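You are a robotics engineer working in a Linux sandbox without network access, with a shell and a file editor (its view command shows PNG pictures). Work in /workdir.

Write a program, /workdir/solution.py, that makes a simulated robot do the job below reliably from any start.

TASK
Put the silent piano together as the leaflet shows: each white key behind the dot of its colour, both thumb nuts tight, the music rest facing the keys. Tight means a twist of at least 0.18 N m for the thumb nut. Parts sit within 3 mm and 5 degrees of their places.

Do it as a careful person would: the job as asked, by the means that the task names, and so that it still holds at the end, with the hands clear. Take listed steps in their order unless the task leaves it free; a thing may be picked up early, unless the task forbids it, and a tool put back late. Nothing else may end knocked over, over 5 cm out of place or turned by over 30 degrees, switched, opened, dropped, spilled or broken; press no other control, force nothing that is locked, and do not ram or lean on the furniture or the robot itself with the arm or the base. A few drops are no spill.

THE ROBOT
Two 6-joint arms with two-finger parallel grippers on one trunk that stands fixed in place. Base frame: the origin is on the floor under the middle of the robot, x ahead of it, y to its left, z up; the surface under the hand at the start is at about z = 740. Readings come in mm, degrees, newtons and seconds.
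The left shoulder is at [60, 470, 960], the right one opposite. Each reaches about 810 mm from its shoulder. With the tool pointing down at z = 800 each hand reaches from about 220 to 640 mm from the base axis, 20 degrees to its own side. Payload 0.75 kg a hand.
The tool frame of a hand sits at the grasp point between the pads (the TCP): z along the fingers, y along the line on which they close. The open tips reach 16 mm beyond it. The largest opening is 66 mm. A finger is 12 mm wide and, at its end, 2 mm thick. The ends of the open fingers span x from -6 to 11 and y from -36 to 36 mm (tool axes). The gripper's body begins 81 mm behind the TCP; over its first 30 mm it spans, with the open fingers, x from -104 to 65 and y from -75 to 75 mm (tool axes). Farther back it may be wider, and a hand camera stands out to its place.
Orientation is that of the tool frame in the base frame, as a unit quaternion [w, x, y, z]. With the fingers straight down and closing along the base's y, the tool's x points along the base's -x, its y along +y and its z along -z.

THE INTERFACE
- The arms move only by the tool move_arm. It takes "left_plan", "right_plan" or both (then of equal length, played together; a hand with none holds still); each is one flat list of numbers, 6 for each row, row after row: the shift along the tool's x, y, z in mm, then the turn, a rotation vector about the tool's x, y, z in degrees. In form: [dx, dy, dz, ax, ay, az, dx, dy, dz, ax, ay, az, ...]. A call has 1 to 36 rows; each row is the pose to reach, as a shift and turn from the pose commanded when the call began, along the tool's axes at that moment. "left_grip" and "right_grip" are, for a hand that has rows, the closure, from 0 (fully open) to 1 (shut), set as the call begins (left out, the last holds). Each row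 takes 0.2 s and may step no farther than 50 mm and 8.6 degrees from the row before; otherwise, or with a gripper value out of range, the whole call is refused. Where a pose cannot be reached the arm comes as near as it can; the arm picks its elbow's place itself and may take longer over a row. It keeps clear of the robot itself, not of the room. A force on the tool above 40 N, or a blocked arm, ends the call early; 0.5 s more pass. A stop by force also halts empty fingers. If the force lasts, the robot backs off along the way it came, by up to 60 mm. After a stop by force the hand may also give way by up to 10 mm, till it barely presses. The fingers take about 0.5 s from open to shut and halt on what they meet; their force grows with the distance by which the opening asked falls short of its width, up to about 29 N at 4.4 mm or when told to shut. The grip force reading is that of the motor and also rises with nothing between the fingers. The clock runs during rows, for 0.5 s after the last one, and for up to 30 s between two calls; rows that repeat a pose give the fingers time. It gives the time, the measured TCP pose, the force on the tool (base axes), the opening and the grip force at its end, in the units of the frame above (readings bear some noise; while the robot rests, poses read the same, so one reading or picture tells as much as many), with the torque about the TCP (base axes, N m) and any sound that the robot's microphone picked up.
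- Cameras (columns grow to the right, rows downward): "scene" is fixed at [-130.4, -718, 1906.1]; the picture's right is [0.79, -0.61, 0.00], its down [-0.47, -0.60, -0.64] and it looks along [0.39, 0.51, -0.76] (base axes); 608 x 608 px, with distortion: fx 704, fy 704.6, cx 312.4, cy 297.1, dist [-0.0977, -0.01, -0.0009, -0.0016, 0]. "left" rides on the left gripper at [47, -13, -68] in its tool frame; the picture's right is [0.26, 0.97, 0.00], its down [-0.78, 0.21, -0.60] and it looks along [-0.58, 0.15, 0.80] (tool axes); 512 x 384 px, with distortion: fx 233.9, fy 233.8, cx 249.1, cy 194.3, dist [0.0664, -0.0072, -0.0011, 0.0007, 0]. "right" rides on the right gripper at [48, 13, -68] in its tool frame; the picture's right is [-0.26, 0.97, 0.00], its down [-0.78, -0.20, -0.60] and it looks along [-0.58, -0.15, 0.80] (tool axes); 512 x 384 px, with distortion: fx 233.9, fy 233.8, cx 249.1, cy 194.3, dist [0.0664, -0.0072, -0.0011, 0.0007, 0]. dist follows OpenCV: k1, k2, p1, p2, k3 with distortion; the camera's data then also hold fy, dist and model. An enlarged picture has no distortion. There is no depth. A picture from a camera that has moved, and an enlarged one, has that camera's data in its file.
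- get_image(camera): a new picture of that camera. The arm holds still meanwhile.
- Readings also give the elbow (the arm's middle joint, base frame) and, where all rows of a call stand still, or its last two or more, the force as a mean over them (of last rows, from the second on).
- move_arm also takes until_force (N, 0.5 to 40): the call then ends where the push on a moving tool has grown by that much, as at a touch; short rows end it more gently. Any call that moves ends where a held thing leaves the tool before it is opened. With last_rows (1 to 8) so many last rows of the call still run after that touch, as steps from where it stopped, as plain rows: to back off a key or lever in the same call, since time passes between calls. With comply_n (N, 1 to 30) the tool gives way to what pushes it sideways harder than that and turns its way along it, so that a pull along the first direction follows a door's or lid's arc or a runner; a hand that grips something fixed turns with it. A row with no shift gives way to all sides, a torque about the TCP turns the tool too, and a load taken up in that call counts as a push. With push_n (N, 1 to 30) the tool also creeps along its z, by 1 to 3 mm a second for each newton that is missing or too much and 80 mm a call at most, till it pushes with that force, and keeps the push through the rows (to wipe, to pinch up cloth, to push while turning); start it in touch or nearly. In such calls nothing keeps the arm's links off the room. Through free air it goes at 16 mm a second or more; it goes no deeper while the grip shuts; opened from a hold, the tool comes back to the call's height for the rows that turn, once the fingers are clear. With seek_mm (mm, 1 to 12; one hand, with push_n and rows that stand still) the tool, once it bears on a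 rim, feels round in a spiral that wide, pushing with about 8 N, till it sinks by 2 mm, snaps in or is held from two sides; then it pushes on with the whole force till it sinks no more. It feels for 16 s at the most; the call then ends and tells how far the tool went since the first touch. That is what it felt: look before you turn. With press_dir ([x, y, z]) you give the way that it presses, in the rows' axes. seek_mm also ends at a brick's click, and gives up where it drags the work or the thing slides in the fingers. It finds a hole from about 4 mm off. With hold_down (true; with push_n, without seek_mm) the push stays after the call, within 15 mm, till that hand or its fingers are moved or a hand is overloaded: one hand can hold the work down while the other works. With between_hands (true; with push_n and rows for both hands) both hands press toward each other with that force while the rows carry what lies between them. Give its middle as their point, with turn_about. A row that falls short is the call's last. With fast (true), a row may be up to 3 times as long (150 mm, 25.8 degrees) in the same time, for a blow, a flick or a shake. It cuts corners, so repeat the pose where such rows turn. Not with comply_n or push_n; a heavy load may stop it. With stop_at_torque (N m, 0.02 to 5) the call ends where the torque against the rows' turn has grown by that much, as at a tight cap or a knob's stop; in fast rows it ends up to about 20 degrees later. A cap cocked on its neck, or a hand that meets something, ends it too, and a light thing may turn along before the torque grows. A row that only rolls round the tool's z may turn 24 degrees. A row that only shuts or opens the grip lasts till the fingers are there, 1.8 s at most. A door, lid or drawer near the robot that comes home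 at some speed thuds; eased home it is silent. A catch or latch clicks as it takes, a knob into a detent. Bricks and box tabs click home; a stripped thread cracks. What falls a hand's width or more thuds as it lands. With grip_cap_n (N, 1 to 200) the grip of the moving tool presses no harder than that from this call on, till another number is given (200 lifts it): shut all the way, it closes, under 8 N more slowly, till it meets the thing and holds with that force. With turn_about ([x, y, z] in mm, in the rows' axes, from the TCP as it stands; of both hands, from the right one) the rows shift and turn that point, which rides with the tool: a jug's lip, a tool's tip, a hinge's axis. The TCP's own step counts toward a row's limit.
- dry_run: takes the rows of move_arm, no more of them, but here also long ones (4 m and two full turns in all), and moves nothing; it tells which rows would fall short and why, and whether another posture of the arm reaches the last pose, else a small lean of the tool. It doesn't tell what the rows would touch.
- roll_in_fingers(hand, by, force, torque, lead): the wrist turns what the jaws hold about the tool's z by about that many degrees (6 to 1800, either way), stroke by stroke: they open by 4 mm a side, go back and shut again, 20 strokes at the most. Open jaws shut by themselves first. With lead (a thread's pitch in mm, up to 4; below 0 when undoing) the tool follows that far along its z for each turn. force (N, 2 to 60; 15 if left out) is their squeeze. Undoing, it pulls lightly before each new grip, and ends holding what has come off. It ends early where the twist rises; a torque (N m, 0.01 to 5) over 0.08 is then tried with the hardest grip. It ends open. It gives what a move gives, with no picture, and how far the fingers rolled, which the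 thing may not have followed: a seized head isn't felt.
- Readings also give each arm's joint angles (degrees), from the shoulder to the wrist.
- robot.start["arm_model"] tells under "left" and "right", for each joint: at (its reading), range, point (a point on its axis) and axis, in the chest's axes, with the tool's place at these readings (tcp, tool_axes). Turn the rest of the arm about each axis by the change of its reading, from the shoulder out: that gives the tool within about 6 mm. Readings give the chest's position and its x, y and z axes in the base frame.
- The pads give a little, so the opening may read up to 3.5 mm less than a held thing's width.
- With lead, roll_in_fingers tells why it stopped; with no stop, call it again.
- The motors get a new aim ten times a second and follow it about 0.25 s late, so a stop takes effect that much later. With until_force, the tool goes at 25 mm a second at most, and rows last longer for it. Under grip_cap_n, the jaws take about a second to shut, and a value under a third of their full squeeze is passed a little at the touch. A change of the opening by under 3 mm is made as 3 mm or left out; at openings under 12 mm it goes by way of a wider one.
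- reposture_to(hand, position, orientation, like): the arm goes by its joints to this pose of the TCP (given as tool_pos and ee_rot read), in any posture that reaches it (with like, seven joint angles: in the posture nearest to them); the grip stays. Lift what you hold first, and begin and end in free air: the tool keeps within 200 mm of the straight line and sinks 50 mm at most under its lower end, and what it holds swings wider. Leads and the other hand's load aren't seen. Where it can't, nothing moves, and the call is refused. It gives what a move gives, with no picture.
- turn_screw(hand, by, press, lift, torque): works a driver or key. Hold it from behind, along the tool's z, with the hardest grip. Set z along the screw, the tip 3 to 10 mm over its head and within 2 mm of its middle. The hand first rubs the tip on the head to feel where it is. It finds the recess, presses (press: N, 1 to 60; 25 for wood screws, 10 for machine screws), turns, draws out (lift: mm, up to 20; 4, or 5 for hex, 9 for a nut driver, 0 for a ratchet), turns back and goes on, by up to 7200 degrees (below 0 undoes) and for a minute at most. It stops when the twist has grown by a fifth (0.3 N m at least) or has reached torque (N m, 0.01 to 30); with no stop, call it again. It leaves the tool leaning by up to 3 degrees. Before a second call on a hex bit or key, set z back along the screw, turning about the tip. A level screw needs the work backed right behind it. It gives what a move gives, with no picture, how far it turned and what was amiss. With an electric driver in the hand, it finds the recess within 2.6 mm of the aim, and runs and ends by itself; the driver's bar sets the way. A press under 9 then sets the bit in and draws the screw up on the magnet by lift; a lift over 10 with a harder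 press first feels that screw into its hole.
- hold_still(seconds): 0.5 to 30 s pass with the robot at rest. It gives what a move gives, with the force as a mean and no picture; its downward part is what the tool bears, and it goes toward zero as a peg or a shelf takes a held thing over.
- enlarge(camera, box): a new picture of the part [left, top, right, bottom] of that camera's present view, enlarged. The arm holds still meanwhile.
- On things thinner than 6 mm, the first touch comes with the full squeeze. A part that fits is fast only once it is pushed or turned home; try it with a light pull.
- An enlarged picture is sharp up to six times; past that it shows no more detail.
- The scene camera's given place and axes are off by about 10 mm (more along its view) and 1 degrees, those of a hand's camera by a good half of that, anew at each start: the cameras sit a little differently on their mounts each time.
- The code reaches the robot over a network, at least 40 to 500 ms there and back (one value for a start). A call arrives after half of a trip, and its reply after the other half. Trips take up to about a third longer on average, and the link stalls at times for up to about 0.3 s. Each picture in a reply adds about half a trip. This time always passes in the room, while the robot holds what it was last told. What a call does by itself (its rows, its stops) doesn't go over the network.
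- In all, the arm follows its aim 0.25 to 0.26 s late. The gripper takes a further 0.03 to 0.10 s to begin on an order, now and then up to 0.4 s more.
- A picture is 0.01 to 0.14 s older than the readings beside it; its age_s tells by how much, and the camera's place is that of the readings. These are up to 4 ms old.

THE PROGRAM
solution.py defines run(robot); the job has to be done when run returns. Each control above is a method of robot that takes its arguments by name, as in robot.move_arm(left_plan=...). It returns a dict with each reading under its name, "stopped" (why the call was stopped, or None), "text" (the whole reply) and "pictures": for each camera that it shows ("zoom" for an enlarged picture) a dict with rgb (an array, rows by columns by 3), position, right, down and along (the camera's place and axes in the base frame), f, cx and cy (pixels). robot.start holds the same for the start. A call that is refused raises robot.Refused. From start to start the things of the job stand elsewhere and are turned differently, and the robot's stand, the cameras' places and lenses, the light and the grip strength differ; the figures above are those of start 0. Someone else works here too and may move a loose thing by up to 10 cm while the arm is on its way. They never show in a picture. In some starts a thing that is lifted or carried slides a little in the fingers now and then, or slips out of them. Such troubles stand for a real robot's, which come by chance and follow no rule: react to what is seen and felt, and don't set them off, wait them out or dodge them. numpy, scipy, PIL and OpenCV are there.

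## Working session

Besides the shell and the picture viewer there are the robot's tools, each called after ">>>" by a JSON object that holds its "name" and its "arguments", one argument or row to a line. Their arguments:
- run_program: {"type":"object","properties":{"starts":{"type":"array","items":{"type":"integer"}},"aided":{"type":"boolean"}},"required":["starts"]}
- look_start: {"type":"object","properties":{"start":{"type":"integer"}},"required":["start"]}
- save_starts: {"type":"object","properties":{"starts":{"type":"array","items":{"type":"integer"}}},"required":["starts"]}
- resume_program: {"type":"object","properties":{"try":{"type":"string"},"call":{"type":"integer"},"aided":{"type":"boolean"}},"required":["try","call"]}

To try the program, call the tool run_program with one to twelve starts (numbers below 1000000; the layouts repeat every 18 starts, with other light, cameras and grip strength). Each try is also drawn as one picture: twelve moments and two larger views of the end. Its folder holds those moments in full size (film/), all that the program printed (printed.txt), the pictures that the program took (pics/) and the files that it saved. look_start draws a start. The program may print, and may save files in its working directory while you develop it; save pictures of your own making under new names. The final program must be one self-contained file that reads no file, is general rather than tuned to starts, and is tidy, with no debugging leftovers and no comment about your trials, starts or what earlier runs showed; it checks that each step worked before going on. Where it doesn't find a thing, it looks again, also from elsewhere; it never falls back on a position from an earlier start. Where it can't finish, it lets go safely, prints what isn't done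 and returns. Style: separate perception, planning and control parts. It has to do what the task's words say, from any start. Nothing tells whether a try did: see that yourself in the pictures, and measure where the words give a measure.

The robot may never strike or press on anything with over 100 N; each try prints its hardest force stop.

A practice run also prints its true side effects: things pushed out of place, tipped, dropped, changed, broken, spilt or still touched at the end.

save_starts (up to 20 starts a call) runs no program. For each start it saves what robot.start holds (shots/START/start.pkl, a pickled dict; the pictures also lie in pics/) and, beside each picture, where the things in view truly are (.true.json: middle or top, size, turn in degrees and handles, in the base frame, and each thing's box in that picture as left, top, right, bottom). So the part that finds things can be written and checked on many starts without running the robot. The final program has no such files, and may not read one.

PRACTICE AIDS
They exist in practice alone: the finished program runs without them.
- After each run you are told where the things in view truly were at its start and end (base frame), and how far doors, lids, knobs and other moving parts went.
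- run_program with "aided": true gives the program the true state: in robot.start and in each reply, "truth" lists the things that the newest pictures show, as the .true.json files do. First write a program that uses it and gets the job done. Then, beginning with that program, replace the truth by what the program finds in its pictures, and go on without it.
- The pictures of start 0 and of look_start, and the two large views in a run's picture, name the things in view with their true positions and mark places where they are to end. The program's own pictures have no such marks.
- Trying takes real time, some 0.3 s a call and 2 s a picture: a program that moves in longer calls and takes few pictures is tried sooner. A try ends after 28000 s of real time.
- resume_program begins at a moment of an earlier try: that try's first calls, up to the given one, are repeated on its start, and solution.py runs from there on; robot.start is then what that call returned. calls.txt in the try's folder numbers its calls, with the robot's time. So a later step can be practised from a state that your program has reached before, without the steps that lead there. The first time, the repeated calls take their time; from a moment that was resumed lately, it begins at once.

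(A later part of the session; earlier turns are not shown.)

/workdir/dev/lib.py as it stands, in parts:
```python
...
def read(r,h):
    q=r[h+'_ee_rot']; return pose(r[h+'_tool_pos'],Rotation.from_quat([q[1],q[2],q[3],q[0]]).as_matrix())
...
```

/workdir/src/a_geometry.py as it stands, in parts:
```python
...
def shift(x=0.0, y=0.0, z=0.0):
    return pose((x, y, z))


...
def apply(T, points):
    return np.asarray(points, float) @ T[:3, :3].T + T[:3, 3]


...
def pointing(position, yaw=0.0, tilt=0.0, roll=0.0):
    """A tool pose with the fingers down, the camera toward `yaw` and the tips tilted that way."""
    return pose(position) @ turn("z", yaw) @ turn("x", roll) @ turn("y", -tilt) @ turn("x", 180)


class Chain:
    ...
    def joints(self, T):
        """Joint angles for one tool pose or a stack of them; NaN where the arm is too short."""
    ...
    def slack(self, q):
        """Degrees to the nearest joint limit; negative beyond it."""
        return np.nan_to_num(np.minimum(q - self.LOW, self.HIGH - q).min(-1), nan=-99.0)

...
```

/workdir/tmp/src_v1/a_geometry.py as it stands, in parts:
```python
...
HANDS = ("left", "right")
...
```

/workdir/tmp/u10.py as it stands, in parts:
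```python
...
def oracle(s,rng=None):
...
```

```bash
cd /workdir; cat src/d_scene.py
```

```text
# ======================================================================
# Perception: calibrating the arms, and keeping track of the parts
# ======================================================================

class Calibration:
    """Finds the arms' errors from repeated sightings of parts that lie still on the table."""

    PRIOR = np.array([0.5, 0.5, 0.5, 1.4, 1.6, 2.0, 4.0, 5.0, 4.0, 0.4, 0.4, 0.4, 2.0, 2.0, 2.5, 0.3, 0.5, 0.1])
    MODEL_ERROR = spread_of(0.3, 0.3, 0.5, 0.2, 0.2, 0.1)
    PLANAR = [0, 1, 5]

    def __init__(self, chains):
        self.chains, self.landmarks, self.sightings = chains, [], []
        self.covariance = np.diag(np.tile(self.PRIOR, 2) ** 2)

    def new_landmark(self, T):
        self.landmarks.append(level(T))
        self.covariance = np.pad(self.covariance, (0, 3))
        self.covariance[-3:, -3:] = spread_of(30, 30, 10)
        return len(self.landmarks) - 1

    def add(self, picture, landmark, fit):
        values, axes = np.linalg.eigh(fit.information)
        values = np.maximum(values, 1e-6)
        noise = axes @ np.diag(1 / values) @ axes.T + self.MODEL_ERROR
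        seen = inverse(picture.pose) @ fit.pose
        offset = axes @ (axes.T @ fit.gradient / values)
        self.sightings.append((picture, landmark, seen, np.linalg.inv(np.linalg.cholesky(noise)), offset))

    def slopes(self, hand, q, T, landmark=None):
        """How a thing at T seems to move, in its own axes, with each unknown."""
        chain, first = self.chains[hand], 18 * HANDS.index(hand)
        slopes = np.zeros((6, len(self.covariance)))
        slopes[:, first:first + 18] = -adjoint(inverse(T) @ chain.camera(q)) @ chain.sensitivity(q)
        if landmark is not None:
            slopes[self.PLANAR, 36 + 3 * landmark + np.arange(3)] = 1
        return slopes

    def spread(self, hand, q, T, landmark=None):
        slopes = self.slopes(hand, q, T, landmark)
        return slopes @ self.covariance @ slopes.T

    def doubt(self, hand):
        """The standard deviation (mm) of a camera's place on its hand, the worst way."""
        first = 18 * HANDS.index(hand) + 6
        return np.sqrt(np.linalg.eigvalsh(self.covariance[first:first + 3, first:first + 3])[-1])

    def solve(self):
        stiffness = np.r_[np.tile(self.PRIOR, 2), np.full(3 * len(self.landmarks), 50.0)] ** -2
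        for round_ in range(4):
            errors = np.concatenate([self.chains[hand].errors for hand in HANDS])
            normal, pull = np.diag(stiffness), stiffness * np.pad(errors, (0, len(stiffness) - 36))
            for picture, landmark, seen, root, offset in self.sightings:
                T = self.landmarks[landmark]
                miss = root @ (to_vector(inverse(self.chains[picture.hand].camera(picture.q) @ seen) @ T) + offset)
                slopes = root @ self.slopes(picture.hand, picture.q, T, landmark)
                weight = 1 / (1 + miss @ miss / 12) if round_ else 1.0
                normal += weight * slopes.T @ slopes
                pull += weight * slopes.T @ miss
            self.covariance = np.linalg.inv(normal)
            step = -self.covariance @ pull
            for hand, change in zip(HANDS, step[:36].reshape(2, 18)):
                self.chains[hand].errors += change
            for index, (x, y, yaw) in enumerate(step[36:].reshape(-1, 3)):
                self.landmarks[index] = self.landmarks[index] @ shift(x, y) @ turn("z", yaw)


class Part:
    """A thing of the kit. `pose` is None while it is not known where it is."""

    def __init__(self, name, kind, shape, grasps=(), note=None):
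        self.name, self.kind, self.grasps, self.note = name, kind, grasps, note
        self.shape, self.template = shape, Template(shape)
        self.pose = self.last_pose = self.landmark = None
        self.holder = self.grasp = self.in_hand = self.seat = None

    def loose(self):
        return self.pose is not None and self.holder is None and self.seat is None

    def lose(self):
        self.last_pose = self.last_pose if self.pose is None else self.pose
        self.pose = self.holder = None

    def covers(self, points, margin=0.0):
        """Which points lie over the part, seen from above."""
        local = apply(inverse(self.pose), points) - self.shape.middle
        return (np.abs(local[..., :2]) < self.shape.extent[:2] + margin).all(-1)


class TableMap:
    """Where the table top is, and what stands tall behind the bed (the leaflet)."""

    CELL = 5.0
    XS, YS = np.arange(100.0, 1000.0, CELL), np.arange(-850.0, 850.0, CELL)
    CELLS = grid(XS, YS, [TABLE_Z])

    def __init__(self, pictures, scene):
        bare = np.zeros(len(self.CELLS), bool)
        for picture in pictures:
            picture.pose = scene.chains[picture.hand].camera(picture.q)
            bare |= (picture.odds()[TABLE][picture.cells(picture.pixels_of(self.CELLS))] > 0.5) \
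                & (np.linalg.norm(self.CELLS - picture.pose[:3, 3], axis=1) < 750)
        bare = cv2.morphologyEx(self.image(bare), cv2.MORPH_OPEN, np.ones((3, 3), np.uint8))
        parts = self.image(np.any([part.covers(self.CELLS, 18) for part in scene.parts if part.pose is not None], axis=0))
        _, labels = cv2.connectedComponents(bare | parts)
        patch = np.isin(labels, labels[parts > 0])
        top = np.zeros_like(bare)
        cv2.fillConvexPoly(top, cv2.convexHull(cv2.findNonZero(bare * patch)), 1)
        self.inland = self.CELL * (cv2.distanceTransform(top, cv2.DIST_L2, 3) - cv2.distanceTransform(1 - top, cv2.DIST_L2, 3))
        behind = self.CELLS - scene.bed.pose[:3, 3]
        unexplained = self.image((behind[:, 0] > 130) & (np.abs(behind[:, 1]) < 380)) & (1 - (bare | parts))
        tall = cv2.morphologyEx(unexplained, cv2.MORPH_OPEN, np.ones((9, 9), np.uint8))
        self.heights = np.minimum(5 * self.CELL * cv2.distanceTransform(tall, cv2.DIST_L2, 3), 450)

    def image(self, cells):
        return cells.reshape(len(self.XS), len(self.YS)).astype(np.uint8)

    def from_edge(self, points):
        """How far inside the table's edge points lie."""
        i = np.clip((points[..., 0] - self.XS[0]) / self.CELL + 0.5, 0, len(self.XS) - 1).astype(int)
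        j = np.clip((points[..., 1] - self.YS[0]) / self.CELL + 0.5, 0, len(self.YS) - 1).astype(int)
        return self.inland[i, j]


class Scene:
    """What is known of the table and the parts on it."""

    AT_REST = spread_of(2.0, 2.0, 0.7, 0.25, 0.25, 1.0)
    NUDGED = spread_of(7.0, 7.0, 0.7, 0.25, 0.25, 4.0)
    ROUGH = spread_of(3.0, 4.0, 0.1, 0.1, 0.1, 2.0)
    IN_FINGERS = spread_of(2.5, 0.7, 2.0, 0.7, 3.0, 0.7)
    ON_PINS = spread_of(0.7, 0.7, 3.0, 1.5, 1.0, 0.5)

    def __init__(self, chains):
        self.chains, self.calibration, self.table = chains, Calibration(chains), None
        self.bed = Part("key bed", "bed", bed_shape())
        self.parts = [self.bed]
        self.parts += [Part(f"{name} key", "white", white_key_shape(note), white_key_grasps(note), note)
                       for note, name in enumerate(DOT_NAMES)]
        self.parts += [Part("black key", "black", black_key_shape(), black_key_grasps()) for _ in BLACK_PINS]
        self.parts += [Part("key rail", "rail", rail_shape(), rail_grasps())]
        self.parts += [Part("thumb nut", "nut", nut_shape(), nut_grasps()) for _ in range(2)]
        self.parts += [Part("music rest", "rest", rest_shape(), rest_grasps())]
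        self.seats, self.hints = seats_on_bed(), []

    def missing(self):
        return [part for part in self.parts if part.pose is None]

    def held(self):
        return next((part for part in self.parts if part.holder), None)

    def open_seats(self, part):
        taken = [other.seat for other in self.parts]
        return [seat for seat in self.seats if (seat.kind, seat.note) == (part.kind, part.note) and seat not in taken]

    def bodies(self, without=None):
        return [(part.shape, part.pose) for part in self.parts
                if part is not without and part.pose is not None and part.seat is None]

    def join(self, part, seat):
        """Count a part as seated: from now on it is a piece of the bed's shape."""
        part.seat = seat
        self.bed.shape = Shape(bed_shape().solids + [solid.moved(other.seat.pose) for other in self.parts
                                                     if other.seat for solid in other.shape.solids])
        self.bed.template = Template(self.bed.shape)

    # ----- from afar -----

    def track(self, picture, part, spread):
        """Fit a part near where it is thought to be. Returns the fit if it is good, and
        whether the picture shows that the part is gone."""
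        if part.template.support(picture, part.pose)[0].max() < 0.3:
            return None, False
        blur = np.sqrt(spread[0, 0] + spread[1, 1] + 4 * spread[5, 5])
        start = part.template.polish(picture, part.pose, spread) if blur > 4 else None
        fit = Fit(picture, part.shape, part.pose, spread, self.bodies(part), start)
        shown, agreement = part.template.support(picture, fit.pose)
        if fit.share > 0.55 and agreement > 0.2:
            return fit, False
        return None, shown.mean() > 0.5 and len(fit.edges.ids) > 25 and fit.share < 0.35 and agreement < 0

    def explained(self, model, T):
        """Whether a part at T would lie largely where known parts are."""
        spots = apply(T, model.template.points[model.template.materials != TABLE])
        return sum(part.covers(spots, 3).mean() for part in self.parts if part.loose()) > 0.35

    def next_hint(self):
        """The corners of the likeliest thing that was glimpsed and is still unexplained."""
        kinds = [part.kind for part in self.missing()]
        self.hints = [(count, model, T) for count, model, T in self.hints if model.kind in kinds and not self.explained(model, T)]
        if not self.hints:
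            return None
        _, model, T = max(self.hints, key=lambda hint: hint[0])
        self.hints = [hint for hint in self.hints if gap(hint[2], T)[0] > 25]
        return apply(T, model.shape.middle + model.shape.extent * grid((-1, 0, 1), (-1, 0, 1), (-1, 1)))

    def discover(self, picture, kind):
        """Look all over a picture for the missing parts of a kind; yields each with its fit.

        What looks right but isn't shown well enough is noted as a hint for the next view.
        """
        missing = [part for part in self.missing() if part.kind == kind]
        known = [part for part in self.parts if part.loose()]

        def free(places):
            near = np.linalg.norm(places - picture.pose[:3, 3], axis=1) < 620
            return near & ~np.any([part.covers(places) for part in known] or [~near], axis=0)

        model = self.parts[2] if kind == "white" else missing[0]
        for guess in model.template.candidates(picture, TABLE_Z, free, len(missing) + 2):
            waiting = [part for part in missing if part.pose is None]
            if not waiting or self.explained(model, guess):
                continue
            spread = self.ROUGH + self.calibration.spread(picture.hand, picture.q, guess)
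            start = model.template.polish(picture, guess, spread)
            note = dot_colour(picture, start) if kind == "white" else None
            part = next((part for part in waiting if part.note == note), None)
            fit = Fit(picture, (part or model).shape, guess, 4 * spread, self.bodies(part), start)
            shown, agreement = (part or model).template.support(picture, fit.pose)
            if part and fit.pinned and fit.share > 0.58 and agreement > 0.3 and shown.min() > 0.3 and shown.mean() > 0.45:
                part.pose = fit.pose
                yield part, fit
            elif fit.count > 30 and fit.share > 0.4 and agreement > 0.5:
                self.hints.append((fit.count, model, fit.pose))

    def study(self, picture):
        """Use a picture of the untouched table to calibrate the arms and to find the parts."""
        calibration = self.calibration
        for kinds in (("bed",), STEPS):
            self.place(picture)
            for part in [part for part in self.parts if part.kind in kinds and part.pose is not None]:
                spread = calibration.spread(picture.hand, picture.q, part.pose, part.landmark)
                fit, gone = self.track(picture, part, 2 * spread + self.AT_REST / 4)
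                if fit:
                    calibration.add(picture, part.landmark, fit)
                elif gone:
                    part.lose()
            for kind in kinds:
                if any(part.kind == kind for part in self.missing()) and (kind == "bed" or self.bed.pose is not None):
                    for part, fit in self.discover(picture, kind):
                        part.landmark = calibration.new_landmark(fit.pose)
                        calibration.add(picture, part.landmark, fit)
            calibration.solve()
        self.place(picture)

    def place(self, picture):
        """Bring the parts and a picture's camera up to date with the calibration."""
        for part in self.parts:
            if part.pose is not None:
                part.pose = self.calibration.landmarks[part.landmark]
        picture.place(self.chains[picture.hand], int(4 + 3 * self.calibration.doubt(picture.hand)))

    def review(self, picture):
        """Use a picture, once the arms are calibrated, to see what has moved and what was missing."""
        for part in [part for part in self.parts if part.loose()]:
            fit, gone = self.track(picture, part, self.AT_REST)
            if gone:
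                part.lose()
            elif fit and fit.pinned:
                part.pose = level(fit.pose)
        for kind in ("bed",) + STEPS:
            if any(part.kind == kind for part in self.missing()):
                list(self.discover(picture, kind))

    # ----- from close by -----

    def refit(self, picture, part, guess, spread, start=None):
        fit = Fit(picture, part.shape, guess, spread, self.bodies(part), start, (8.0, 4.0, 2.0, 1.5))
        return fit if fit.count >= 25 and fit.share > 0.5 else None

    def confirm(self, picture, part):
        """Sharpen the pose of a part that stands on the table; it is lost if it isn't there."""
        guess = level(part.pose)
        fit = self.refit(picture, part, guess, self.AT_REST) \
            or self.refit(picture, part, guess, self.NUDGED, part.template.polish(picture, guess, self.NUDGED))
        if fit is None:
            part.lose()
            raise Trouble(f"the {part.name} isn't where it was")
        part.pose = fit.pose

    def measure_hold(self, picture, part):
        """See how a part lies in the fingers."""
        tool = self.chains[part.holder].tool(picture.q)
        guess, to_part = tool @ part.in_hand, adjoint(inverse(part.in_hand) @ PAD)
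        fit = self.refit(picture, part, guess, to_part @ self.IN_FINGERS @ to_part.T)
        if fit is None:
            raise Trouble(f"the {part.name} doesn't show in the fingers")
        part.pose, part.in_hand = fit.pose, inverse(tool) @ fit.pose

    def above_seat(self, picture, part, seat):
        """How far a part that was let go stands above its seat at its highest hole; None if it isn't on its pins."""
        guess = self.bed.pose @ seat.pose
        fits = [self.refit(picture, part, guess, self.ON_PINS, raised(guess, height)) for height in (0, 0.45 * seat.depth)]
        if not any(fits):
            return None
        part.pose = max(filter(None, fits), key=lambda fit: fit.count).pose
        return np.abs(seat.offsets(self.bed.pose, part.pose)[:, 2]).max()
```

```bash
cd /workdir; cat src/e_plan.py src/f_moves.py
```

```text
# ======================================================================
# Planning: clearances, routes and views
# ======================================================================

@lru_cache
def hand_points(opening):
    """Points on the hand in the tool's axes: those on the fingers' ends, and all the others."""
    ends, others = [], []
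    for corners in finger_corners(opening):
        levels = corners.reshape(-1, 4, 3)
        for fraction in np.r_[0:0.6:0.075, 0.75, 1.0]:
            a, b, c, d = levels[0] + fraction * (levels[1] - levels[0])
            ring = np.concatenate([np.linspace(a, c, 5), np.linspace(b, d, 5)])
            (ends if fraction < 0.6 else others).append(ring)
        others.append(levels[2])
    others += [grid((-25, 0, 22), np.linspace(-78, 78, 12), [-66]),
               grid((45, 65), (-26, 0, 26), [-62]),
               grid((-45, -60, -75, -90, -105), np.linspace(-33, 33, 5), [-88]),
               grid([-120], (-33, 0, 33), [-112])]
    return np.concatenate(ends), np.concatenate(others)


def underside(shape):
    """Points all over a shape's bounding box, leaving out its inside."""
    axes = [np.linspace(low, high, int((high - low) / 12) + 2) for low, high in zip(shape.low, shape.high)]
    points = grid(*axes)
    return points[np.isclose(np.abs(points - shape.middle), shape.extent).sum(1) >= 2]


class Relief:
    """The heights of everything on the table, to check clearances against."""

    ORIGIN, SIZE = np.array([100.0, -850.0]), (900, 1700)
    STAND_FRONT, STAND_HEIGHT = 195.0, 70.0

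    def __init__(self, scene, without=()):
        self.table = scene.table
        heights = np.zeros(self.SIZE, np.float32)
        tops = [apply(part.pose, solid.corners()) for part in scene.parts for solid in part.shape.solids
                if part.pose is not None and part.holder is None and part.seat is None and part not in without]
        for corners in sorted(tops, key=lambda corners: corners[:, 2].max()):
            outline = cv2.convexHull(np.round(8 * (corners[:, 1::-1] - self.ORIGIN[::-1])).astype(np.int32))
            cv2.fillConvexPoly(heights, outline, float(corners[:, 2].max() - TABLE_Z), shift=3)
        heights[:int(self.STAND_FRONT - self.ORIGIN[0])] = self.STAND_HEIGHT
        if self.table is not None:
            heights = np.maximum(heights, cv2.resize(self.table.heights, self.SIZE[::-1]))
        self.near = cv2.dilate(heights, np.ones((5, 5), np.uint8))
        self.wide = cv2.dilate(heights, np.ones((15, 15), np.uint8))

    def room(self, poses, points, wide=True):
        """For each pose, how far the lowest of the points stays above what is under it."""
        world = points @ np.swapaxes(poses[..., :3, :3], -1, -2) + poses[..., None, :3, 3]
        cells = np.clip(world[..., :2] - self.ORIGIN + 0.5, 0, np.array(self.SIZE) - 1).astype(int)
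        return (world[..., 2] - TABLE_Z - (self.wide if wide else self.near)[cells[..., 0], cells[..., 1]]).min(-1)

    def hand_room(self, tools, opening):
        """Height to spare under a hand that works close to things."""
        ends, others = hand_points(round(opening))
        return np.minimum(self.room(tools, ends, wide=False), self.room(tools, others) - 5)


def straight(chain, start, goal, step=8.0):
    """Joint angles along the straight way between two tool poses."""
    distance, angle = gap(start, goal)
    count = int(max(distance / step, angle / 3)) + 1
    return chain.joints(np.stack([between(start, goal, k / count) for k in range(1, count + 1)]))


def swings(chain, start, goal):
    """Ways between two postures: first one that turns about the vertical, then the joints' own."""
    count = int(np.abs((goal - start) * (2, 2, 2, 1, 1, 1)).max() / 4) + 2
    fractions = np.linspace(0, 1, count + 1)[1:]
    A, B = chain.tool(start), chain.tool(goal)
    by_joints = goal[0] - start[0] - goal[5] + start[5]
    heading = by_joints + wrap(yaw_of(B @ turn("z", 90)) - yaw_of(A @ turn("z", 90)) - by_joints)
    wrists = [(T @ shift(z=-chain.HAND))[:3, 3] for T in (A, B)]
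    ends = [pose(rotation=T[:3, :3]) for T in (A, turn("z", -heading) @ B)]
    yield chain.joints(np.stack([pose(wrists[0] + f * (wrists[1] - wrists[0])) @ turn("z", f * heading)
                                 @ between(*ends, f) @ shift(z=chain.HAND) for f in fractions]))
    yield start + fractions[:, None] * (goal - start)


def route(chain, relief, start, goal, opening, load=None):
    """A free way from one posture to another: up, across as low as will do, and down.

    `load` is the held part, which has to stay over the table. Returns the joint angles, or None.
    """
    points = np.concatenate(hand_points(round(opening)))
    if load is not None:
        points = np.concatenate([points, apply(load.in_hand, underside(load.shape))])
    ends = [chain.tool(start), chain.tool(goal)]

    def across(a, b):
        for way in swings(chain, a, b):
            if chain.slack(way).min() > -2 and np.abs(np.diff(way, axis=0)).max() < 30:
                tools = np.stack([chain.tool(q) for q in way])
                if relief.room(tools, points).min() > 12 and (load is None or over_table(tools)):
                    return way

    def over_table(tools):
        inland = relief.table.from_edge((tools @ load.in_hand @ np.r_[load.shape.middle, 1])[:, :3])
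        return inland.min() >= min(inland[0], inland[-1], 50) - 8

    lifts = [max(0.0, 18 - relief.room(T, points)) for T in ends]
    levels = [T[2, 3] + min(lift, 90.0) for T, lift in zip(ends, lifts)]
    for extra in (0, 15, 35, 60, 90, 130):
        tops = [raised(T, max(level, min(levels) + extra) - T[2, 3]) for T, level in zip(ends, levels)]
        up, down = straight(chain, ends[0], tops[0]), straight(chain, tops[1], ends[1])
        a, b = up[-1], chain.joints(tops[1])
        if min(chain.slack(np.vstack([up, down, b]))) < -2:
            break
        stops = [[]] if extra < 60 else [[]] + [[q] for q in detours(chain, a, b)]
        for stop in stops:
            legs = [across(*leg) for leg in zip([a] + stop, stop + [b])]
            if all(leg is not None for leg in legs):
                return np.vstack([up, *legs, down])
    return None


def detours(chain, start, goal):
    """Postures beside the way between two others."""
    middles = (chain.tool(q) for q in ((start + goal) / 2, 0.8 * start + 0.2 * goal, 0.2 * start + 0.8 * goal))
    postures = [chain.joints(shift(x, 0, z) @ middle) for middle in middles
                for x, z in ((-60, 0), (60, 0), (-130, 20), (0, 80), (-100, 100))]
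    return [q for q in postures if chain.slack(q) > 0]


class Views:
    """A stock of postures, high over the near half of the table, from which a hand can look."""

    def __init__(self, chain, side):
        rng = np.random.default_rng(0)
        draws = rng.uniform((220, -60, 890, -180, -10, -25), (440, 640, 1080, 180, 50, 25), (4000, 6))
        tools = np.stack([pointing((x, side * y, z), *angles) for x, y, z, *angles in draws])
        postures = chain.joints(tools)
        usable = (chain.slack(postures) > 6) & (postures[:, 2] > 28) & (np.abs(postures[:, 3]) < 70)
        self.chain, self.postures, self.tools = chain, postures[usable], tools[usable]

    def sight(self, lens, points, farthest):
        """Which points each posture would show, through the lens of an earlier picture."""
        cameras = self.tools @ self.chain.camera_in_tool()
        offsets = points - cameras[:, None, :3, 3]
        distances = np.linalg.norm(offsets, axis=2)
        return lens.shows(lens.project(offsets @ cameras[:, :3, :3]), 12) \
            & (distances < farthest) & (-offsets[..., 2] > 0.66 * distances)

    def travel(self, q):
        return np.abs((self.postures - q) * (2, 2, 2, 1, 1, 1)).max(1)


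# ======================================================================
# Planning: which hand takes which part how, and where it puts it
# ======================================================================

Pick = namedtuple("Pick", "part hand grasp cost")
Delivery = namedtuple("Delivery", "pose seat lift")
HOVER = 36.0
LEAST_STROKE = 60


def strain(chain, tools):
    """How hard tool poses, and those just above them, are to reach: 0 at ease, infinite out of reach."""
    q = chain.joints(np.stack([tools, raised(tools, HOVER)]))
    stretch = np.maximum(52 - q[..., 2], 0) / 20
    cramp = np.maximum(14 - np.minimum(q - chain.LOW, chain.HIGH - q)[..., [0, 1, 3, 4, 5]], 0) / 12
    cost = stretch ** 2 + (cramp ** 2).sum(-1)
    return np.where((chain.slack(q) > 2) & (q[..., 2] > 23), cost, np.inf).max(0)


class Planner:
    """Chooses grasps and places for the scene as it stands."""

    SPOTS = np.stack([shift(x, y, TABLE_Z) @ turn("z", yaw) for x, y, yaw
                      in grid(np.arange(225.0, 620, 26), np.arange(-420.0, 421, 28), np.arange(0.0, 360, 30))])

    def __init__(self, scene):
        self.scene, self.chains, self.relief = scene, scene.chains, Relief(scene)

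    def pick_cost(self, hand, T, grasp):
        tool = T @ grasp.hold
        if self.relief.hand_room(tool, grasp.opening) < 1:
            return np.inf
        return strain(self.chains[hand], tool) + 0.3 * grasp.cost

    def seating(self, part, hand, grasp, hold):
        """The best way to seat a part that is held so, and its cost."""
        options = [(np.inf, None)]
        for seat in self.scene.open_seats(part):
            goals = seat.poses(self.scene.bed.pose)
            tools = raised(goals, min(seat.depth, 12)) @ hold
            costs = strain(self.chains[hand], tools) + grasp.cost
            lifts = np.maximum(2.0 - self.relief.hand_room(goals @ hold, grasp.release), 0.0)
            costs[lifts > max(seat.depth - 8, 1)] = np.inf
            if part.kind == "nut":
                steps = LEAST_STROKE // 15
                costs = np.max([np.roll(costs, step) for step in range(steps + 1)], axis=0)
                roll = self.chains[hand].joints(tools)[:, 5]
                costs = costs + np.nan_to_num(roll) / 300
                costs[~(np.roll(roll, steps) > roll)] = np.inf
            best = costs.argmin()
            options.append((costs[best], Delivery(goals[best], seat, lifts[best])))
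        return min(options, key=lambda option: option[0])

    def takers(self, part):
        """The hands and grasps that can seat a part, with their costs."""
        costs = {}
        for hand in HANDS:
            for grasp in part.grasps:
                key = (hand, grasp.tilt if part.kind == "nut" else grasp)
                if key not in costs:
                    costs[key] = self.seating(part, hand, grasp, grasp.hold)[0]
                if costs[key] < np.inf:
                    yield hand, grasp, costs[key]

    def relay(self, part, givers, takers):
        """A free spot on the table where one of the `givers` (hand, grasp, hold, cost) can leave a part
        for one of the `takers`. Returns the cost, the giver and the spot."""
        relief = Relief(self.scene, without=[part])
        base = underside(part.shape)
        base = base[base[:, 2] < 1]
        spots = self.SPOTS[::12] if part.kind == "nut" else self.SPOTS
        middles = (spots @ np.r_[part.shape.middle, 1])[:, :3]
        inland = self.scene.table.from_edge(middles)
        keep = inland > 35
        keep[keep] = relief.room(spots[keep], base * (1.1, 1.1, 1)) > -1
        spots, costs = spots[keep], np.linalg.norm(middles[keep] - part.pose[:3, 3], axis=1) / 600 + 15 / inland[keep]
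        corners = np.einsum("sij,cj->sci", spots, np.c_[base, np.ones(len(base))])
        costs[self.scene.table.from_edge(corners).min(1) < 8] = np.inf
        give = np.array([strain(self.chains[hand], spots @ hold) + cost for hand, _, hold, cost in givers])
        take = np.array([strain(self.chains[hand], spots @ grasp.hold) + cost for hand, grasp, cost in takers])
        best = (np.inf, None, None)
        bounds = costs + give.min(0) + take.min(0)
        for index in np.argsort(bounds)[:150]:
            if bounds[index] >= best[0]:
                break
            spot = spots[index]
            giver = next((k for k in np.argsort(give[:, index]) if give[k, index] < np.inf
                          and relief.hand_room(spot @ givers[k][2], givers[k][1].opening) > 1), None)
            taker = next((k for k in np.argsort(take[:, index]) if take[k, index] < np.inf
                          and relief.hand_room(spot @ takers[k][1].hold, takers[k][1].opening + 6) > 2), None)
            if giver is not None and taker is not None and costs[index] + give[giver, index] + take[taker, index] < best[0]:
                best = (costs[index] + give[giver, index] + take[taker, index], givers[giver], spot)
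        return best

    def next_pick(self, parts):
        """The part to fetch next, if need be only to pass it on by way of the table."""
        takers, direct = {}, []
        for part in parts:
            if (part.kind, part.note) not in takers:
                takers[part.kind, part.note] = sorted(self.takers(part), key=lambda taker: taker[2])
            direct += [Pick(part, hand, grasp, cost + self.pick_cost(hand, part.pose, grasp))
                       for hand, grasp, cost in takers[part.kind, part.note]]
        best = min(direct, key=lambda pick: pick.cost, default=None)
        if best is None:
            raise Trouble(f"no hand can reach the place of the {parts[0].name}")
        for part in sorted(parts, key=lambda part: abs(part.pose[1, 3])):
            good = takers[part.kind, part.note][:30]
            if not good or best.cost < good[0][2] + 3.0:
                continue
            givers = [(hand, grasp, grasp.hold, self.pick_cost(hand, part.pose, grasp)) for hand in HANDS for grasp in part.grasps]
            givers = sorted((giver for giver in givers if giver[3] < np.inf), key=lambda giver: giver[3])[:40]
            cost, giver, _ = self.relay(part, givers, good) if givers else (np.inf, None, None)
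            if cost + 2.0 < best.cost:
                return Pick(part, giver[0], giver[1], cost), True
        if best.cost == np.inf:
            raise Trouble(f"no hand can get at the {parts[0].name}")
        return best, False

    def delivery(self, part, passing):
        """Where the held part goes: to its seat if the hand that has it can get it there."""
        hold = inverse(part.in_hand)
        cost, delivery = self.seating(part, part.holder, part.grasp, hold)
        if cost < np.inf and not passing:
            return delivery
        takers = sorted(self.takers(part), key=lambda taker: taker[2])[:30]
        spot = self.relay(part, [(part.holder, part.grasp, hold, 0.0)], takers)[2] if takers else None
        return delivery if spot is None and cost < np.inf else Delivery(part.last_pose if spot is None else spot, None, 0.0)
```

```bash
cd /workdir; cat src/g_arm.py src/h_job.py dev/trace.py tmp/u10.py dev/lib.py
```

```text
# ======================================================================
# Control: the arms
# ======================================================================

class Trouble(Exception):
    """A step didn't go as planned; the job looks again and retries."""


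class Arm:
    """One arm, steered joint by joint so that its sag and friction are made up for."""

    WIDEST = 66.0
    WHOLE_PICTURE = (0, 0, 512, 384)
    LEAST_STEP = np.array([0.025, 0.04, 0.04, 0.08, 0.08, 0.1])

    def __init__(self, robot, hand):
        self.robot, self.hand = robot, hand
        start = robot.start
        shoulder = np.array(start["chest position"]) + start["arm_model"][hand]["point"][1]
        self.side = np.sign(shoulder[1])
        self.signs = np.array([-self.side, 1, 1, -self.side, 1, -self.side])
        self.nominal = Chain(shoulder)
        self.read(start)
        self.chain = Chain(shoulder, inverse(self.nominal.tool(self.q)) @ self.camera_pose(start["pictures"][hand]))
        self.aim, self.learned, self.table_colours = None, np.zeros((2, 6)), []

    @staticmethod
    def camera_pose(data):
        return pose(data["position"], orthonormal(np.array([data["right"], data["down"], data["along"]]).T))

    def read(self, reply):
        """Take the joint angles from a reply, sharpened by the finer reading of the tool's pose."""
        w, x, y, z = reply[f"{self.hand}_ee_rot"]
        tool = pose(reply[f"{self.hand}_tool_pos"], Rotation.from_quat([x, y, z, w]).as_matrix())
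        q = self.signs * np.delete(reply[f"{self.hand}_joint angles"], 2)
        weights = 1 / np.array([0.12, 0.12, 0.12, 0.06, 0.06, 0.06])
        slopes = np.vstack([self.nominal.jacobian(q, tool) * weights[:, None], np.eye(6) / 0.035])
        misses = np.r_[to_vector(inverse(self.nominal.tool(q)) @ tool) * weights, np.zeros(6)]
        self.q = q + np.linalg.lstsq(slopes, misses, rcond=None)[0]
        self.opening = float(reply[f"{self.hand}_grip_width"])

    def tool(self):
        return self.chain.tool(self.q)

    def picture(self, box=WHOLE_PICTURE):
        data = self.robot.enlarge(camera=self.hand, box=[float(edge) for edge in box])["pictures"]["zoom"]
        q = self.nominal.joints(self.camera_pose(data) @ inverse(self.chain.mount))
        colour = table_colour(data["rgb"])
        if colour is not None and len(self.table_colours) < 8:
            self.table_colours.append(colour)
        gain = COLOURS[TABLE] / np.median(self.table_colours or [COLOURS[TABLE]], axis=0)
        picture = Picture(data, self.hand, q, self.opening, gain)
        picture.place(self.chain, 4)
        return picture

    def anchor(self):
        """Command the pose that the arm stands in, so that later rows count from a known pose."""
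        aim = self.nominal.tool(self.q - self.lag(self.q, np.zeros(6)))
        x, y, z, w = Rotation.from_matrix(aim[:3, :3]).as_quat()
        self.read(self.robot.reposture_to(hand=self.hand, position=aim[:3, 3].tolist(), orientation=[w, x, y, z],
                                          like=np.insert(self.signs * self.q, 2, 0).tolist()))
        self.aim = aim

    def lag(self, q, direction):
        """How far each joint stands beyond its command after moving that way (0: at rest)."""
        torque = self.nominal.gravity(q)
        sag = 0.2 * np.array([0, 1, 0, 0, 0, 0]) + torque * (0, 0.125, 0.17, 1.3, 1.3, 0)
        friction = np.array([0.12, 0.15, 0.5, 0.15, 0.22, 0.25]) + np.abs(torque) * (0, 0.085, 0, 0, 0, 0)
        return sag - direction * friction + ((1 + direction) * self.learned[0] + (1 - direction) * self.learned[1]) / 2

    def play(self, aims, **options):
        """Send commanded poses as rows, in as many calls as they need."""
        rows = []
        for aim in aims:
            last = rows[-1] if rows else self.aim
            distance, angle = gap(last, aim)
            count = int(max(distance / 48, angle / 8.3)) + 1
            rows += [between(last, aim, k / count) for k in range(1, count + 1)]
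        while rows:
            count = 1
            while count < min(len(rows), 36) and gap(self.aim, rows[count])[1] < 160:
                count += 1
            plan = [float(value) for row in rows[:count] for value in to_vector(inverse(self.aim) @ row)]
            reply = self.robot.move_arm(**{f"{self.hand}_plan": plan}, **options)
            self.read(reply)
            self.aim, rows = rows[count - 1], rows[count:]
            if reply["stopped"]:
                self.aim = None
                raise Trouble(f"the {self.hand} arm was stopped: {reply['stopped']}")

    def follow(self, way, pace=30.0, **options):
        """Move through postures at up to `pace` mm a row, slowing down toward the end."""
        if self.aim is None:
            self.anchor()
        way = np.vstack([self.q, way])
        tools = [self.nominal.tool(q) for q in way]
        lengths = [max(distance, 4.5 * angle * pace / 30, 1e-6) for distance, angle in map(gap, tools, tools[1:])]
        marks = np.r_[0, np.cumsum(lengths)]
        stations, stride = [marks[-1]], min(pace, 2.0)
        while stations[0] > 1.3 * stride:
            stations.insert(0, stations[0] - stride)
            stride = min(pace, 2.2 * stride)
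        postures = np.stack([np.interp(stations, marks, angles) for angles in way.T], axis=1)
        aims, since, direction = [], self.q, np.zeros(6)
        for q in postures:
            moved = np.abs(q - since) > self.LEAST_STEP
            direction, since = np.where(moved, np.sign(q - since), direction), np.where(moved, q, since)
            aims.append(self.nominal.tool(q - self.lag(q, direction)))
        self.play(aims + aims[-1:], **options)
        return direction

    def learn(self, goal, direction):
        """Correct the friction model by where the joints came to rest."""
        miss = np.clip(self.q - goal, -0.5, 0.5)
        self.learned += 0.8 * miss * np.array([direction > 0, direction < 0])
        self.learned = np.clip(self.learned, -0.9, 0.9)

    def miss(self, T):
        distance, angle = gap(self.tool(), T)
        return distance + 1.5 * angle

    def settle(self, T, tolerance=0.6, tries=6):
        """Bring the tool to a nearby pose in free air."""
        goal = self.chain.joints(T)
        if np.isnan(goal).any():
            raise Trouble(f"the {self.hand} arm can't reach that far")
        for _ in range(tries):
            if self.miss(T) < tolerance:
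                break
            self.learn(goal, self.follow(straight(self.chain, self.tool(), T), pace=8.0))
        return self.miss(T)

    def grip(self, opening, **options):
        if self.aim is None:
            self.anchor()
        self.play([self.aim] * 3, **{f"{self.hand}_grip": float(np.clip(1 - opening / self.WIDEST, 0, 1))}, **options)


# ======================================================================
# Control: the job
# ======================================================================

class Job:
    def __init__(self, robot):
        self.robot = robot
        self.arms = {hand: Arm(robot, hand) for hand in HANDS}
        self.scene = Scene({hand: arm.chain for hand, arm in self.arms.items()})
        self.views = {hand: Views(arm.chain, arm.side) for hand, arm in self.arms.items()}
        self.lenses, self.survey_pictures = {}, []

    # ----- moving about -----

    def load(self, arm):
        return next((part for part in self.scene.parts if part.holder == arm.hand), None)

    def travel(self, arm, goal, **options):
        """Go to a posture by a free way, with the other arm out of the way."""
        for other in self.arms.values():
            if other is not arm and self.load(other) is None:
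                self.park(other)
        self.go(arm, goal, **options)

    def go(self, arm, goal, **options):
        load = self.load(arm)
        way = route(arm.chain, Relief(self.scene), arm.q, goal, arm.opening, load)
        if way is None:
            raise Trouble(f"no free way for the {arm.hand} arm")
        arm.follow(way, 30.0 if load is None else 22.0, **options)

    def park(self, arm):
        place = np.array([300.0, arm.side * 470.0, 960.0])
        if np.linalg.norm(arm.tool()[:3, 3] - place) > 60:
            goal = arm.chain.joints(pointing(place, 180))
            self.go(arm, np.r_[goal[:5], np.clip(arm.q[5], -150, 150)])

    # ----- looking over the table -----

    def study_from(self, arm, posture):
        self.travel(arm, posture)
        picture = self.lenses[arm.hand] = arm.picture()
        self.survey_pictures.append(picture)
        self.scene.study(picture)

    def survey(self):
        """Calibrate both arms on the bed, then look around until every part is found."""
        scene = self.scene
        for arm in self.arms.values():
            arm.grip(Arm.WIDEST)
            self.lenses[arm.hand] = arm.picture()
        cells = grid(np.arange(220.0, 821, 30), np.arange(-720.0, 721, 30), [TABLE_Z])
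        interest = np.exp(-((cells[:, 0] - 450) / 220) ** 2 - (cells[:, 1] / 200) ** 2)
        for arm in self.arms.values():
            views = self.views[arm.hand]
            used = np.zeros(len(views.postures), bool)
            for _ in range(12):
                sightings = sum(picture.hand == arm.hand and landmark == scene.bed.landmark
                                for picture, landmark, *_ in scene.calibration.sightings)
                if scene.bed.pose is None:
                    sight = views.sight(self.lenses[arm.hand], cells, 520)
                    best = (sight @ interest).argmax()
                    interest[sight[best]] *= 0.5
                elif sightings < 2 or scene.calibration.doubt(arm.hand) > 0.45:
                    best = self.telling_view(arm, used, sightings)
                else:
                    break
                used[best] = True
                self.study_from(arm, views.postures[best])
        if scene.bed.pose is None:
            raise Trouble("the key bed is not to be seen")
        interest = np.exp(-((cells[:, 0] - scene.bed.pose[0, 3]) / 330) ** 2 - ((cells[:, 1] - scene.bed.pose[1, 3]) / 650) ** 2)
        interest[scene.bed.covers(cells)] = 0
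        for count in range(16):
            if count >= 4 and not scene.missing():
                break
            sights = {hand: views.sight(self.lenses[hand], cells, 480) for hand, views in self.views.items()}
            worth = {hand: sights[hand] @ interest / (1 + self.views[hand].travel(arm.q) / 1500) for hand, arm in self.arms.items()}
            hand = max(HANDS, key=lambda hand: worth[hand].max())
            best = worth[hand].argmax()
            interest[sights[hand][best]] *= 0.35
            self.study_from(self.arms[hand], self.views[hand].postures[best])
        scene.table = TableMap(self.survey_pictures, scene)

    def telling_view(self, arm, used, sightings):
        """The view of the bed that would tell the most about an arm's errors."""
        scene, views, bed = self.scene, self.views[arm.hand], self.scene.bed
        shown = views.sight(self.lenses[arm.hand], apply(bed.pose, bed.template.points), 460).mean(1) * ~used
        choices = np.nonzero(shown >= min(0.55, 0.9 * shown.max()) if sightings else shown == shown.max())[0]
        noise = 2 * scene.calibration.MODEL_ERROR
        gains = [np.linalg.slogdet(noise + scene.calibration.spread(arm.hand, q, bed.pose, bed.landmark))[1]
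                 for q in views.postures[choices]]
        return choices[np.argmax(gains + 2 * shown[choices] - views.travel(arm.q)[choices] / 300)]


# ---------------------------------------------------------------- development only
import pickle, time, traceback, os
np.set_printoptions(precision=2, suppress=True, linewidth=200)
LOG = {'calls': [], 'pics': [], 'notes': []}
NOTES = open('notes.txt', 'w')
def note(*a): print('[%d %.0f]' % (len(LOG['calls']), LOG.get('clock', 0)), *a, file=NOTES, flush=True)
class Spy:
    def __init__(s, r): s.r = r; s.start = r.start; s.Refused = r.Refused
    def __getattr__(s, n):
        def f(**kw):
            rep = getattr(s.r, n)(**kw)
            LOG['calls'].append((n, kw, {k: v for k, v in rep.items() if k != 'pictures'})); LOG['clock'] = rep.get('clock', LOG.get('clock', 0))
            if n == 'enlarge': LOG['pics'].append(dict(rep['pictures']['zoom'], hand=kw['camera'], call=len(LOG['calls']), truth=rep.get('truth')))
            elif rep.get('stopped') or 'reach' in rep['text'] or n not in ('move_arm', 'reposture_to') or 'sound' in rep['text'] or 'heard' in rep['text']:
                note(n, rep.get('stopped'), [t for t in rep['text'].split('\n') if not t.startswith(('left_', 'right_', 'chest', 'clock')) and 'joints allow' not in t])
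            return rep
        return f
_picture = Arm.picture
def picture(self, *a, **k):
    p = _picture(self, *a, **k); LOG['pics'][-1].update(q=p.q, opening=p.opening, gain=COLOURS[TABLE] / np.median(self.table_colours or [COLOURS[TABLE]], axis=0)); p.number = len(LOG['pics']) - 1; return p
Arm.picture = picture
def state(job):
    return dict(chains={h: (a.chain.shoulder, a.chain.mount, a.chain.errors.copy()) for h, a in job.arms.items()},
                parts=[(p.name, p.pose, p.holder, p.in_hand, p.seat) for p in job.scene.parts], learned={h: a.learned.copy() for h, a in job.arms.items()},
                colours={h: a.table_colours for h, a in job.arms.items()}, table=None if job.scene.table is None else (job.scene.table.inland, job.scene.table.heights))
def run(robot):
    t0, c0 = time.time(), time.process_time(); job = Job(Spy(robot))
    try: main(job)
    except Exception: print(traceback.format_exc()[-900:]); note(traceback.format_exc())
    finally:
        LOG['state'] = state(job); LOG['start'] = dict(robot.start); pickle.dump(LOG, open('log.pkl', 'wb'))
        print('real %.0f cpu %.0f pics %d' % (time.time() - t0, time.process_time() - c0, len(LOG['pics'])))
def restore(job, S):
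    for h, a in job.arms.items():
        a.chain.shoulder, a.chain.mount, a.chain.errors = S['chains'][h][0], S['chains'][h][1], S['chains'][h][2].copy(); a.table_colours = list(S['colours'][h])
    for p, (n, T, holder, in_hand, seat) in zip(job.scene.parts, S['parts']): p.pose, p.holder, p.in_hand, p.seat = T, holder, in_hand, seat
    t = job.scene.table = TableMap.__new__(TableMap); t.inland, t.heights = S['table']
def cached(job):
    for f in sorted(os.listdir('/workdir/cache')):
        key, S = pickle.load(open('/workdir/cache/' + f, 'rb'))
        if np.allclose(key, job.robot.start['pictures']['scene']['position']): restore(job, S); return int(f.split('.')[0])
def zoom(arm,P,size):
    C=arm.chain.camera(arm.q); X=apply(inverse(C),P); u=X[:2]/X[2]*234+[249,194]; w=np.clip(size/X[2]*234/2,45,250)
    u=np.clip(u,[w,w*.75],[512-w,384-w*.75]); return arm.picture([u[0]-w,u[1]-w*.75,u[0]+w,u[1]+w*.75])
exec(open('/workdir/dev/lib.py').read())
def oracle(s,rng=None):
    ch={'left':Chain((60,470,960)),'right':Chain((60,-470,960))}; sc=Scene(ch); tr=json.load(open(f'shots/{s}/pics/000_scene.true.json'))['things']
    TP=lambda t,P:shift(*t['centre'][:2],740)@turn('z',t['yaw'])@shift(*-P.shape.middle[:2],0); bl=[t for t in tr if t['name']=='black key']; k=0
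    for P in sc.parts:
        if P.kind=='nut': continue
        ts=[bl.pop()] if P.kind=='black' and bl else [t for t in tr if t['name'][:3]==P.name[:3] and t['name'][-3:]==P.name[-3:] and P.kind!='black']
        if ts: P.pose=TP(ts[0],P)
        else: print('no truth',P.name); P.seat=sc.open_seats(P)[-1]; P.pose=np.eye(4)
    b=sc.bed.pose; edge=200 if min(t['centre'][0] for t in tr)<270 else 250 if min(t['centre'][0] for t in tr)<320 else 300
    for P,dy in zip([P for P in sc.parts if P.kind=='nut'],(-75,-178)):
        P.pose=shift(edge+30,b[1,3]+dy,740)
        while any(o is not P and o.pose is not None and o.covers(P.pose[:3,3],22) for o in sc.parts): P.pose=shift(0,-20,0)@P.pose
    t=sc.table=TableMap.__new__(TableMap); C=t.CELLS; t.inland=np.minimum(C[:,0]-edge,720-np.abs(C[:,1])).reshape(len(t.XS),-1)
    t.heights=(np.clip((C[:,0]-b[0,3]-165)*4,0,300)*(np.abs(C[:,1]-b[1,3])<215)).reshape(len(t.XS),-1).astype(np.float32)
    return sc
if __name__=='__main__':
  for s in map(int,sys.argv[1:]):
    sc=oracle(s); out=[]; t0=time.process_time(); n=0
    try:
      for kind in STEPS:
        while (parts:=[p for p in sc.parts if p.kind==kind and p.seat is None]):
            n+=1
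            if n>45: raise Trouble('loop')
            pk,passing=Planner(sc).next_pick(parts); P=pk.part; g=pk.grasp; c=sc.chains[pk.hand]; q0=c.joints(P.pose@g.hold)
            P.holder,P.grasp,P.in_hand,P.last_pose=pk.hand,g,inverse(g.hold),P.pose; pl=Planner(sc); d=pl.delivery(P,passing)
            q1=c.joints(raised(d.pose,(d.seat.depth if d.seat else 0)+12)@g.hold); r=route(c,pl.relief,q0,q1,g.width,P)
            tip=(g.hold@PAD)[:3,3]; out.append('%s%s:%s%d/%d%s %.1f e%d%s'%(P.name[:3] if kind!='nut' else 'nut','' if d.seat else '*',pk.hand[0],tip[1] if kind in('white','black') else tip[0],g.tilt,'f' if g.hold[1,0]<0 and kind in('white','black') else '',pk.cost,min(q0[2],q1[2]),' NOROUTE' if r is None else ''))
            P.holder=None; P.pose=d.pose
            if d.seat: sc.join(P,d.seat)
    except Trouble as e: out.append('TROUBLE %s'%e)
    print(s,np.round(sc.bed.pose[:2,3]),'%.0fs'%(time.process_time()-t0),n,' | '.join(out),flush=True)
import os; os.environ["OMP_NUM_THREADS"]=os.environ["OPENBLAS_NUM_THREADS"]="1"
import sys,json,glob,pickle,time; sys.path.insert(0,'/workdir/dev')
for f in sorted(glob.glob('/workdir/src/*.py')): exec(compile(open(f).read(),f,'exec'))
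from mont import montage
np.set_printoptions(precision=2,suppress=True,linewidth=200)
def camT(p): return pose(p['position'],orthonormal(np.array([p['right'],p['down'],p['along']]).T))
def read(r,h):
    q=r[h+'_ee_rot']; return pose(r[h+'_tool_pos'],Rotation.from_quat([q[1],q[2],q[3],q[0]]).as_matrix())
def overlay(pic,bodies,sc=1,reach=1.5):
    im=cv2.resize(np.clip(pic.rgb,0,255).astype(np.uint8)[...,::-1],None,fx=sc,fy=sc,interpolation=cv2.INTER_CUBIC)
    for k,(shape,T) in enumerate(bodies):
        e=Edges(pic,shape,T,bodies[:k]+bodies[k+1:])
        if not len(e.ids): continue
        e.search(T,reach*max(1,pic.f/400)); uv=pic.pixels_of(apply(T,e.points)); m=np.full(len(uv),9.); m[e.found]=np.abs(e.misses(T)[0])
        for q,mm,f in zip(uv,m,e.found): cv2.circle(im,tuple(np.round((q+.5)*sc-.5).astype(int).tolist()),1,(0,255,0) if mm<.7 else (0,255,255) if f else (0,0,255),-1)
    return im
def load(run):
    L=pickle.load(open(run+'/log.pkl','rb')); ch={}
    for h,(s,m,e) in L['state']['chains'].items(): ch[h]=Chain(s,m); ch[h].errors=e.copy()
    def pic(n,margin=4):
        d=L['pics'][n]; p=Picture(d,d['hand'],d['q'],d['opening'],d['gain']); p.place(ch[d['hand']],margin); p.number=n; return p
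    return L,ch,pic
def tri(obs):
    A=np.zeros((3,3)); b=np.zeros(3); R=[]
    for p,uv in obs:
        d=unit(p.rays(np.array(uv,float))); M=np.eye(3)-np.outer(d,d); A+=M; b+=M@p.pose[:3,3]; R.append((M,p.pose[:3,3]))
    X=np.linalg.solve(A,b); return X,max(np.linalg.norm(M@(X-o)) for M,o in R)
def ortho(p,T,z,xr,yr,res=0.2):
    xs,ys=np.arange(*xr,res),np.arange(*yr,res)[::-1]; P=np.stack([*np.meshgrid(xs,ys),np.full((len(ys),len(xs)),z)],-1)
    uv=p.pixels_of(apply(T,P)).astype(np.float32); return cv2.remap(np.clip(p.rgb,0,255).astype(np.uint8)[...,::-1],uv[...,0],uv[...,1],cv2.INTER_CUBIC)
def wire(p,bodies,sc=1,im=None):
    im=cv2.resize(np.clip(p.rgb,0,255).astype(np.uint8)[...,::-1],None,fx=sc,fy=sc,interpolation=cv2.INTER_CUBIC) if im is None else im
    for shape,T in bodies:
        for q in p.pixels_of(apply(T,shape.points)):
            if np.abs(q).max()<3000: cv2.circle(im,tuple(np.round((q+.5)*sc-.5).astype(int).tolist()),0,(0,255,0),-1)
    return im
```

```bash
cd /workdir; cat > tmp/v1.py <<'E'
exec(open('/workdir/tmp/u10.py').read().split("if __name__")[0])
for s in range(18):
    sc=oracle(s); b=sc.bed.pose; out=[]
    for x in (-109,109):
        P=apply(b,(x,43,57+3.5)); best=[]
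        for h in HANDS:
            c=sc.chains[h]
            for tilt in range(0,50,2):
                T=np.stack([pointing(P,yaw,tilt)@shift(z=-15.5) for yaw in range(0,360,15)]); q=c.joints(T); ok=(c.slack(q)>2)&(q[:,2]>23)
                n=ok.sum()
                if n>=5: best.append((tilt,h[0],int(n))); break
        out.append((np.round(P[:2]).tolist(),sorted(best)))
    print(s,out)
E
python3 tmp/v1.py
```

```text
0 [([464.0, 164.0], [(0, 'l', 22)]), ([487.0, -53.0], [(0, 'r', 23), (32, 'l', 6)])]
1 [([564.0, -56.0], [(22, 'r', 5)]), ([560.0, -274.0], [(0, 'r', 22)])]
2 [([528.0, 120.0], [(0, 'l', 22)]), ([532.0, -98.0], [(2, 'r', 8)])]
3 [([400.0, 71.0], [(0, 'l', 23), (16, 'r', 5)]), ([415.0, -147.0], [(0, 'r', 23)])]
4 [([547.0, -37.0], [(22, 'r', 5)]), ([562.0, -255.0], [(0, 'r', 22)])]
5 [([544.0, 16.0], [(28, 'l', 5), (44, 'r', 5)]), ([532.0, -202.0], [(0, 'r', 23)])]
6 [([309.0, -56.0], [(0, 'l', 23), (0, 'r', 23)]), ([328.0, 161.0], [(0, 'l', 23), (34, 'r', 5)])]
7 [([570.0, 162.0], [(0, 'l', 23)]), ([582.0, -56.0], [(26, 'r', 5)])]
8 [([507.0, 16.0], [(16, 'l', 6), (26, 'r', 5)]), ([503.0, -202.0], [(0, 'r', 23)])]
9 [([569.0, -38.0], [(28, 'r', 5)]), ([581.0, -256.0], [(0, 'r', 22)])]
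10 [([443.0, 21.0], [(0, 'l', 23), (12, 'r', 6)]), ([447.0, -197.0], [(0, 'r', 22)])]
11 [([404.0, 45.0], [(0, 'l', 22), (8, 'r', 5)]), ([404.0, -173.0], [(0, 'r', 23)])]
12 [([533.0, 64.0], [(10, 'l', 5)]), ([556.0, -153.0], [(0, 'r', 23)])]
13 [([487.0, 15.0], [(10, 'l', 5), (20, 'r', 5)]), ([499.0, -203.0], [(0, 'r', 23)])]
14 [([458.0, 11.0], [(4, 'l', 6), (10, 'r', 5)]), ([477.0, -206.0], [(0, 'r', 23)])]
15 [([502.0, 17.0], [(14, 'l', 6), (24, 'r', 5)]), ([498.0, -201.0], [(0, 'r', 23)])]
16 [([545.0, -41.0], [(20, 'r', 5)]), ([564.0, -258.0], [(0, 'r', 22)])]
17 [([573.0, 57.0], [(24, 'l', 5)]), ([581.0, -160.0], [(4, 'r', 6)])]
```

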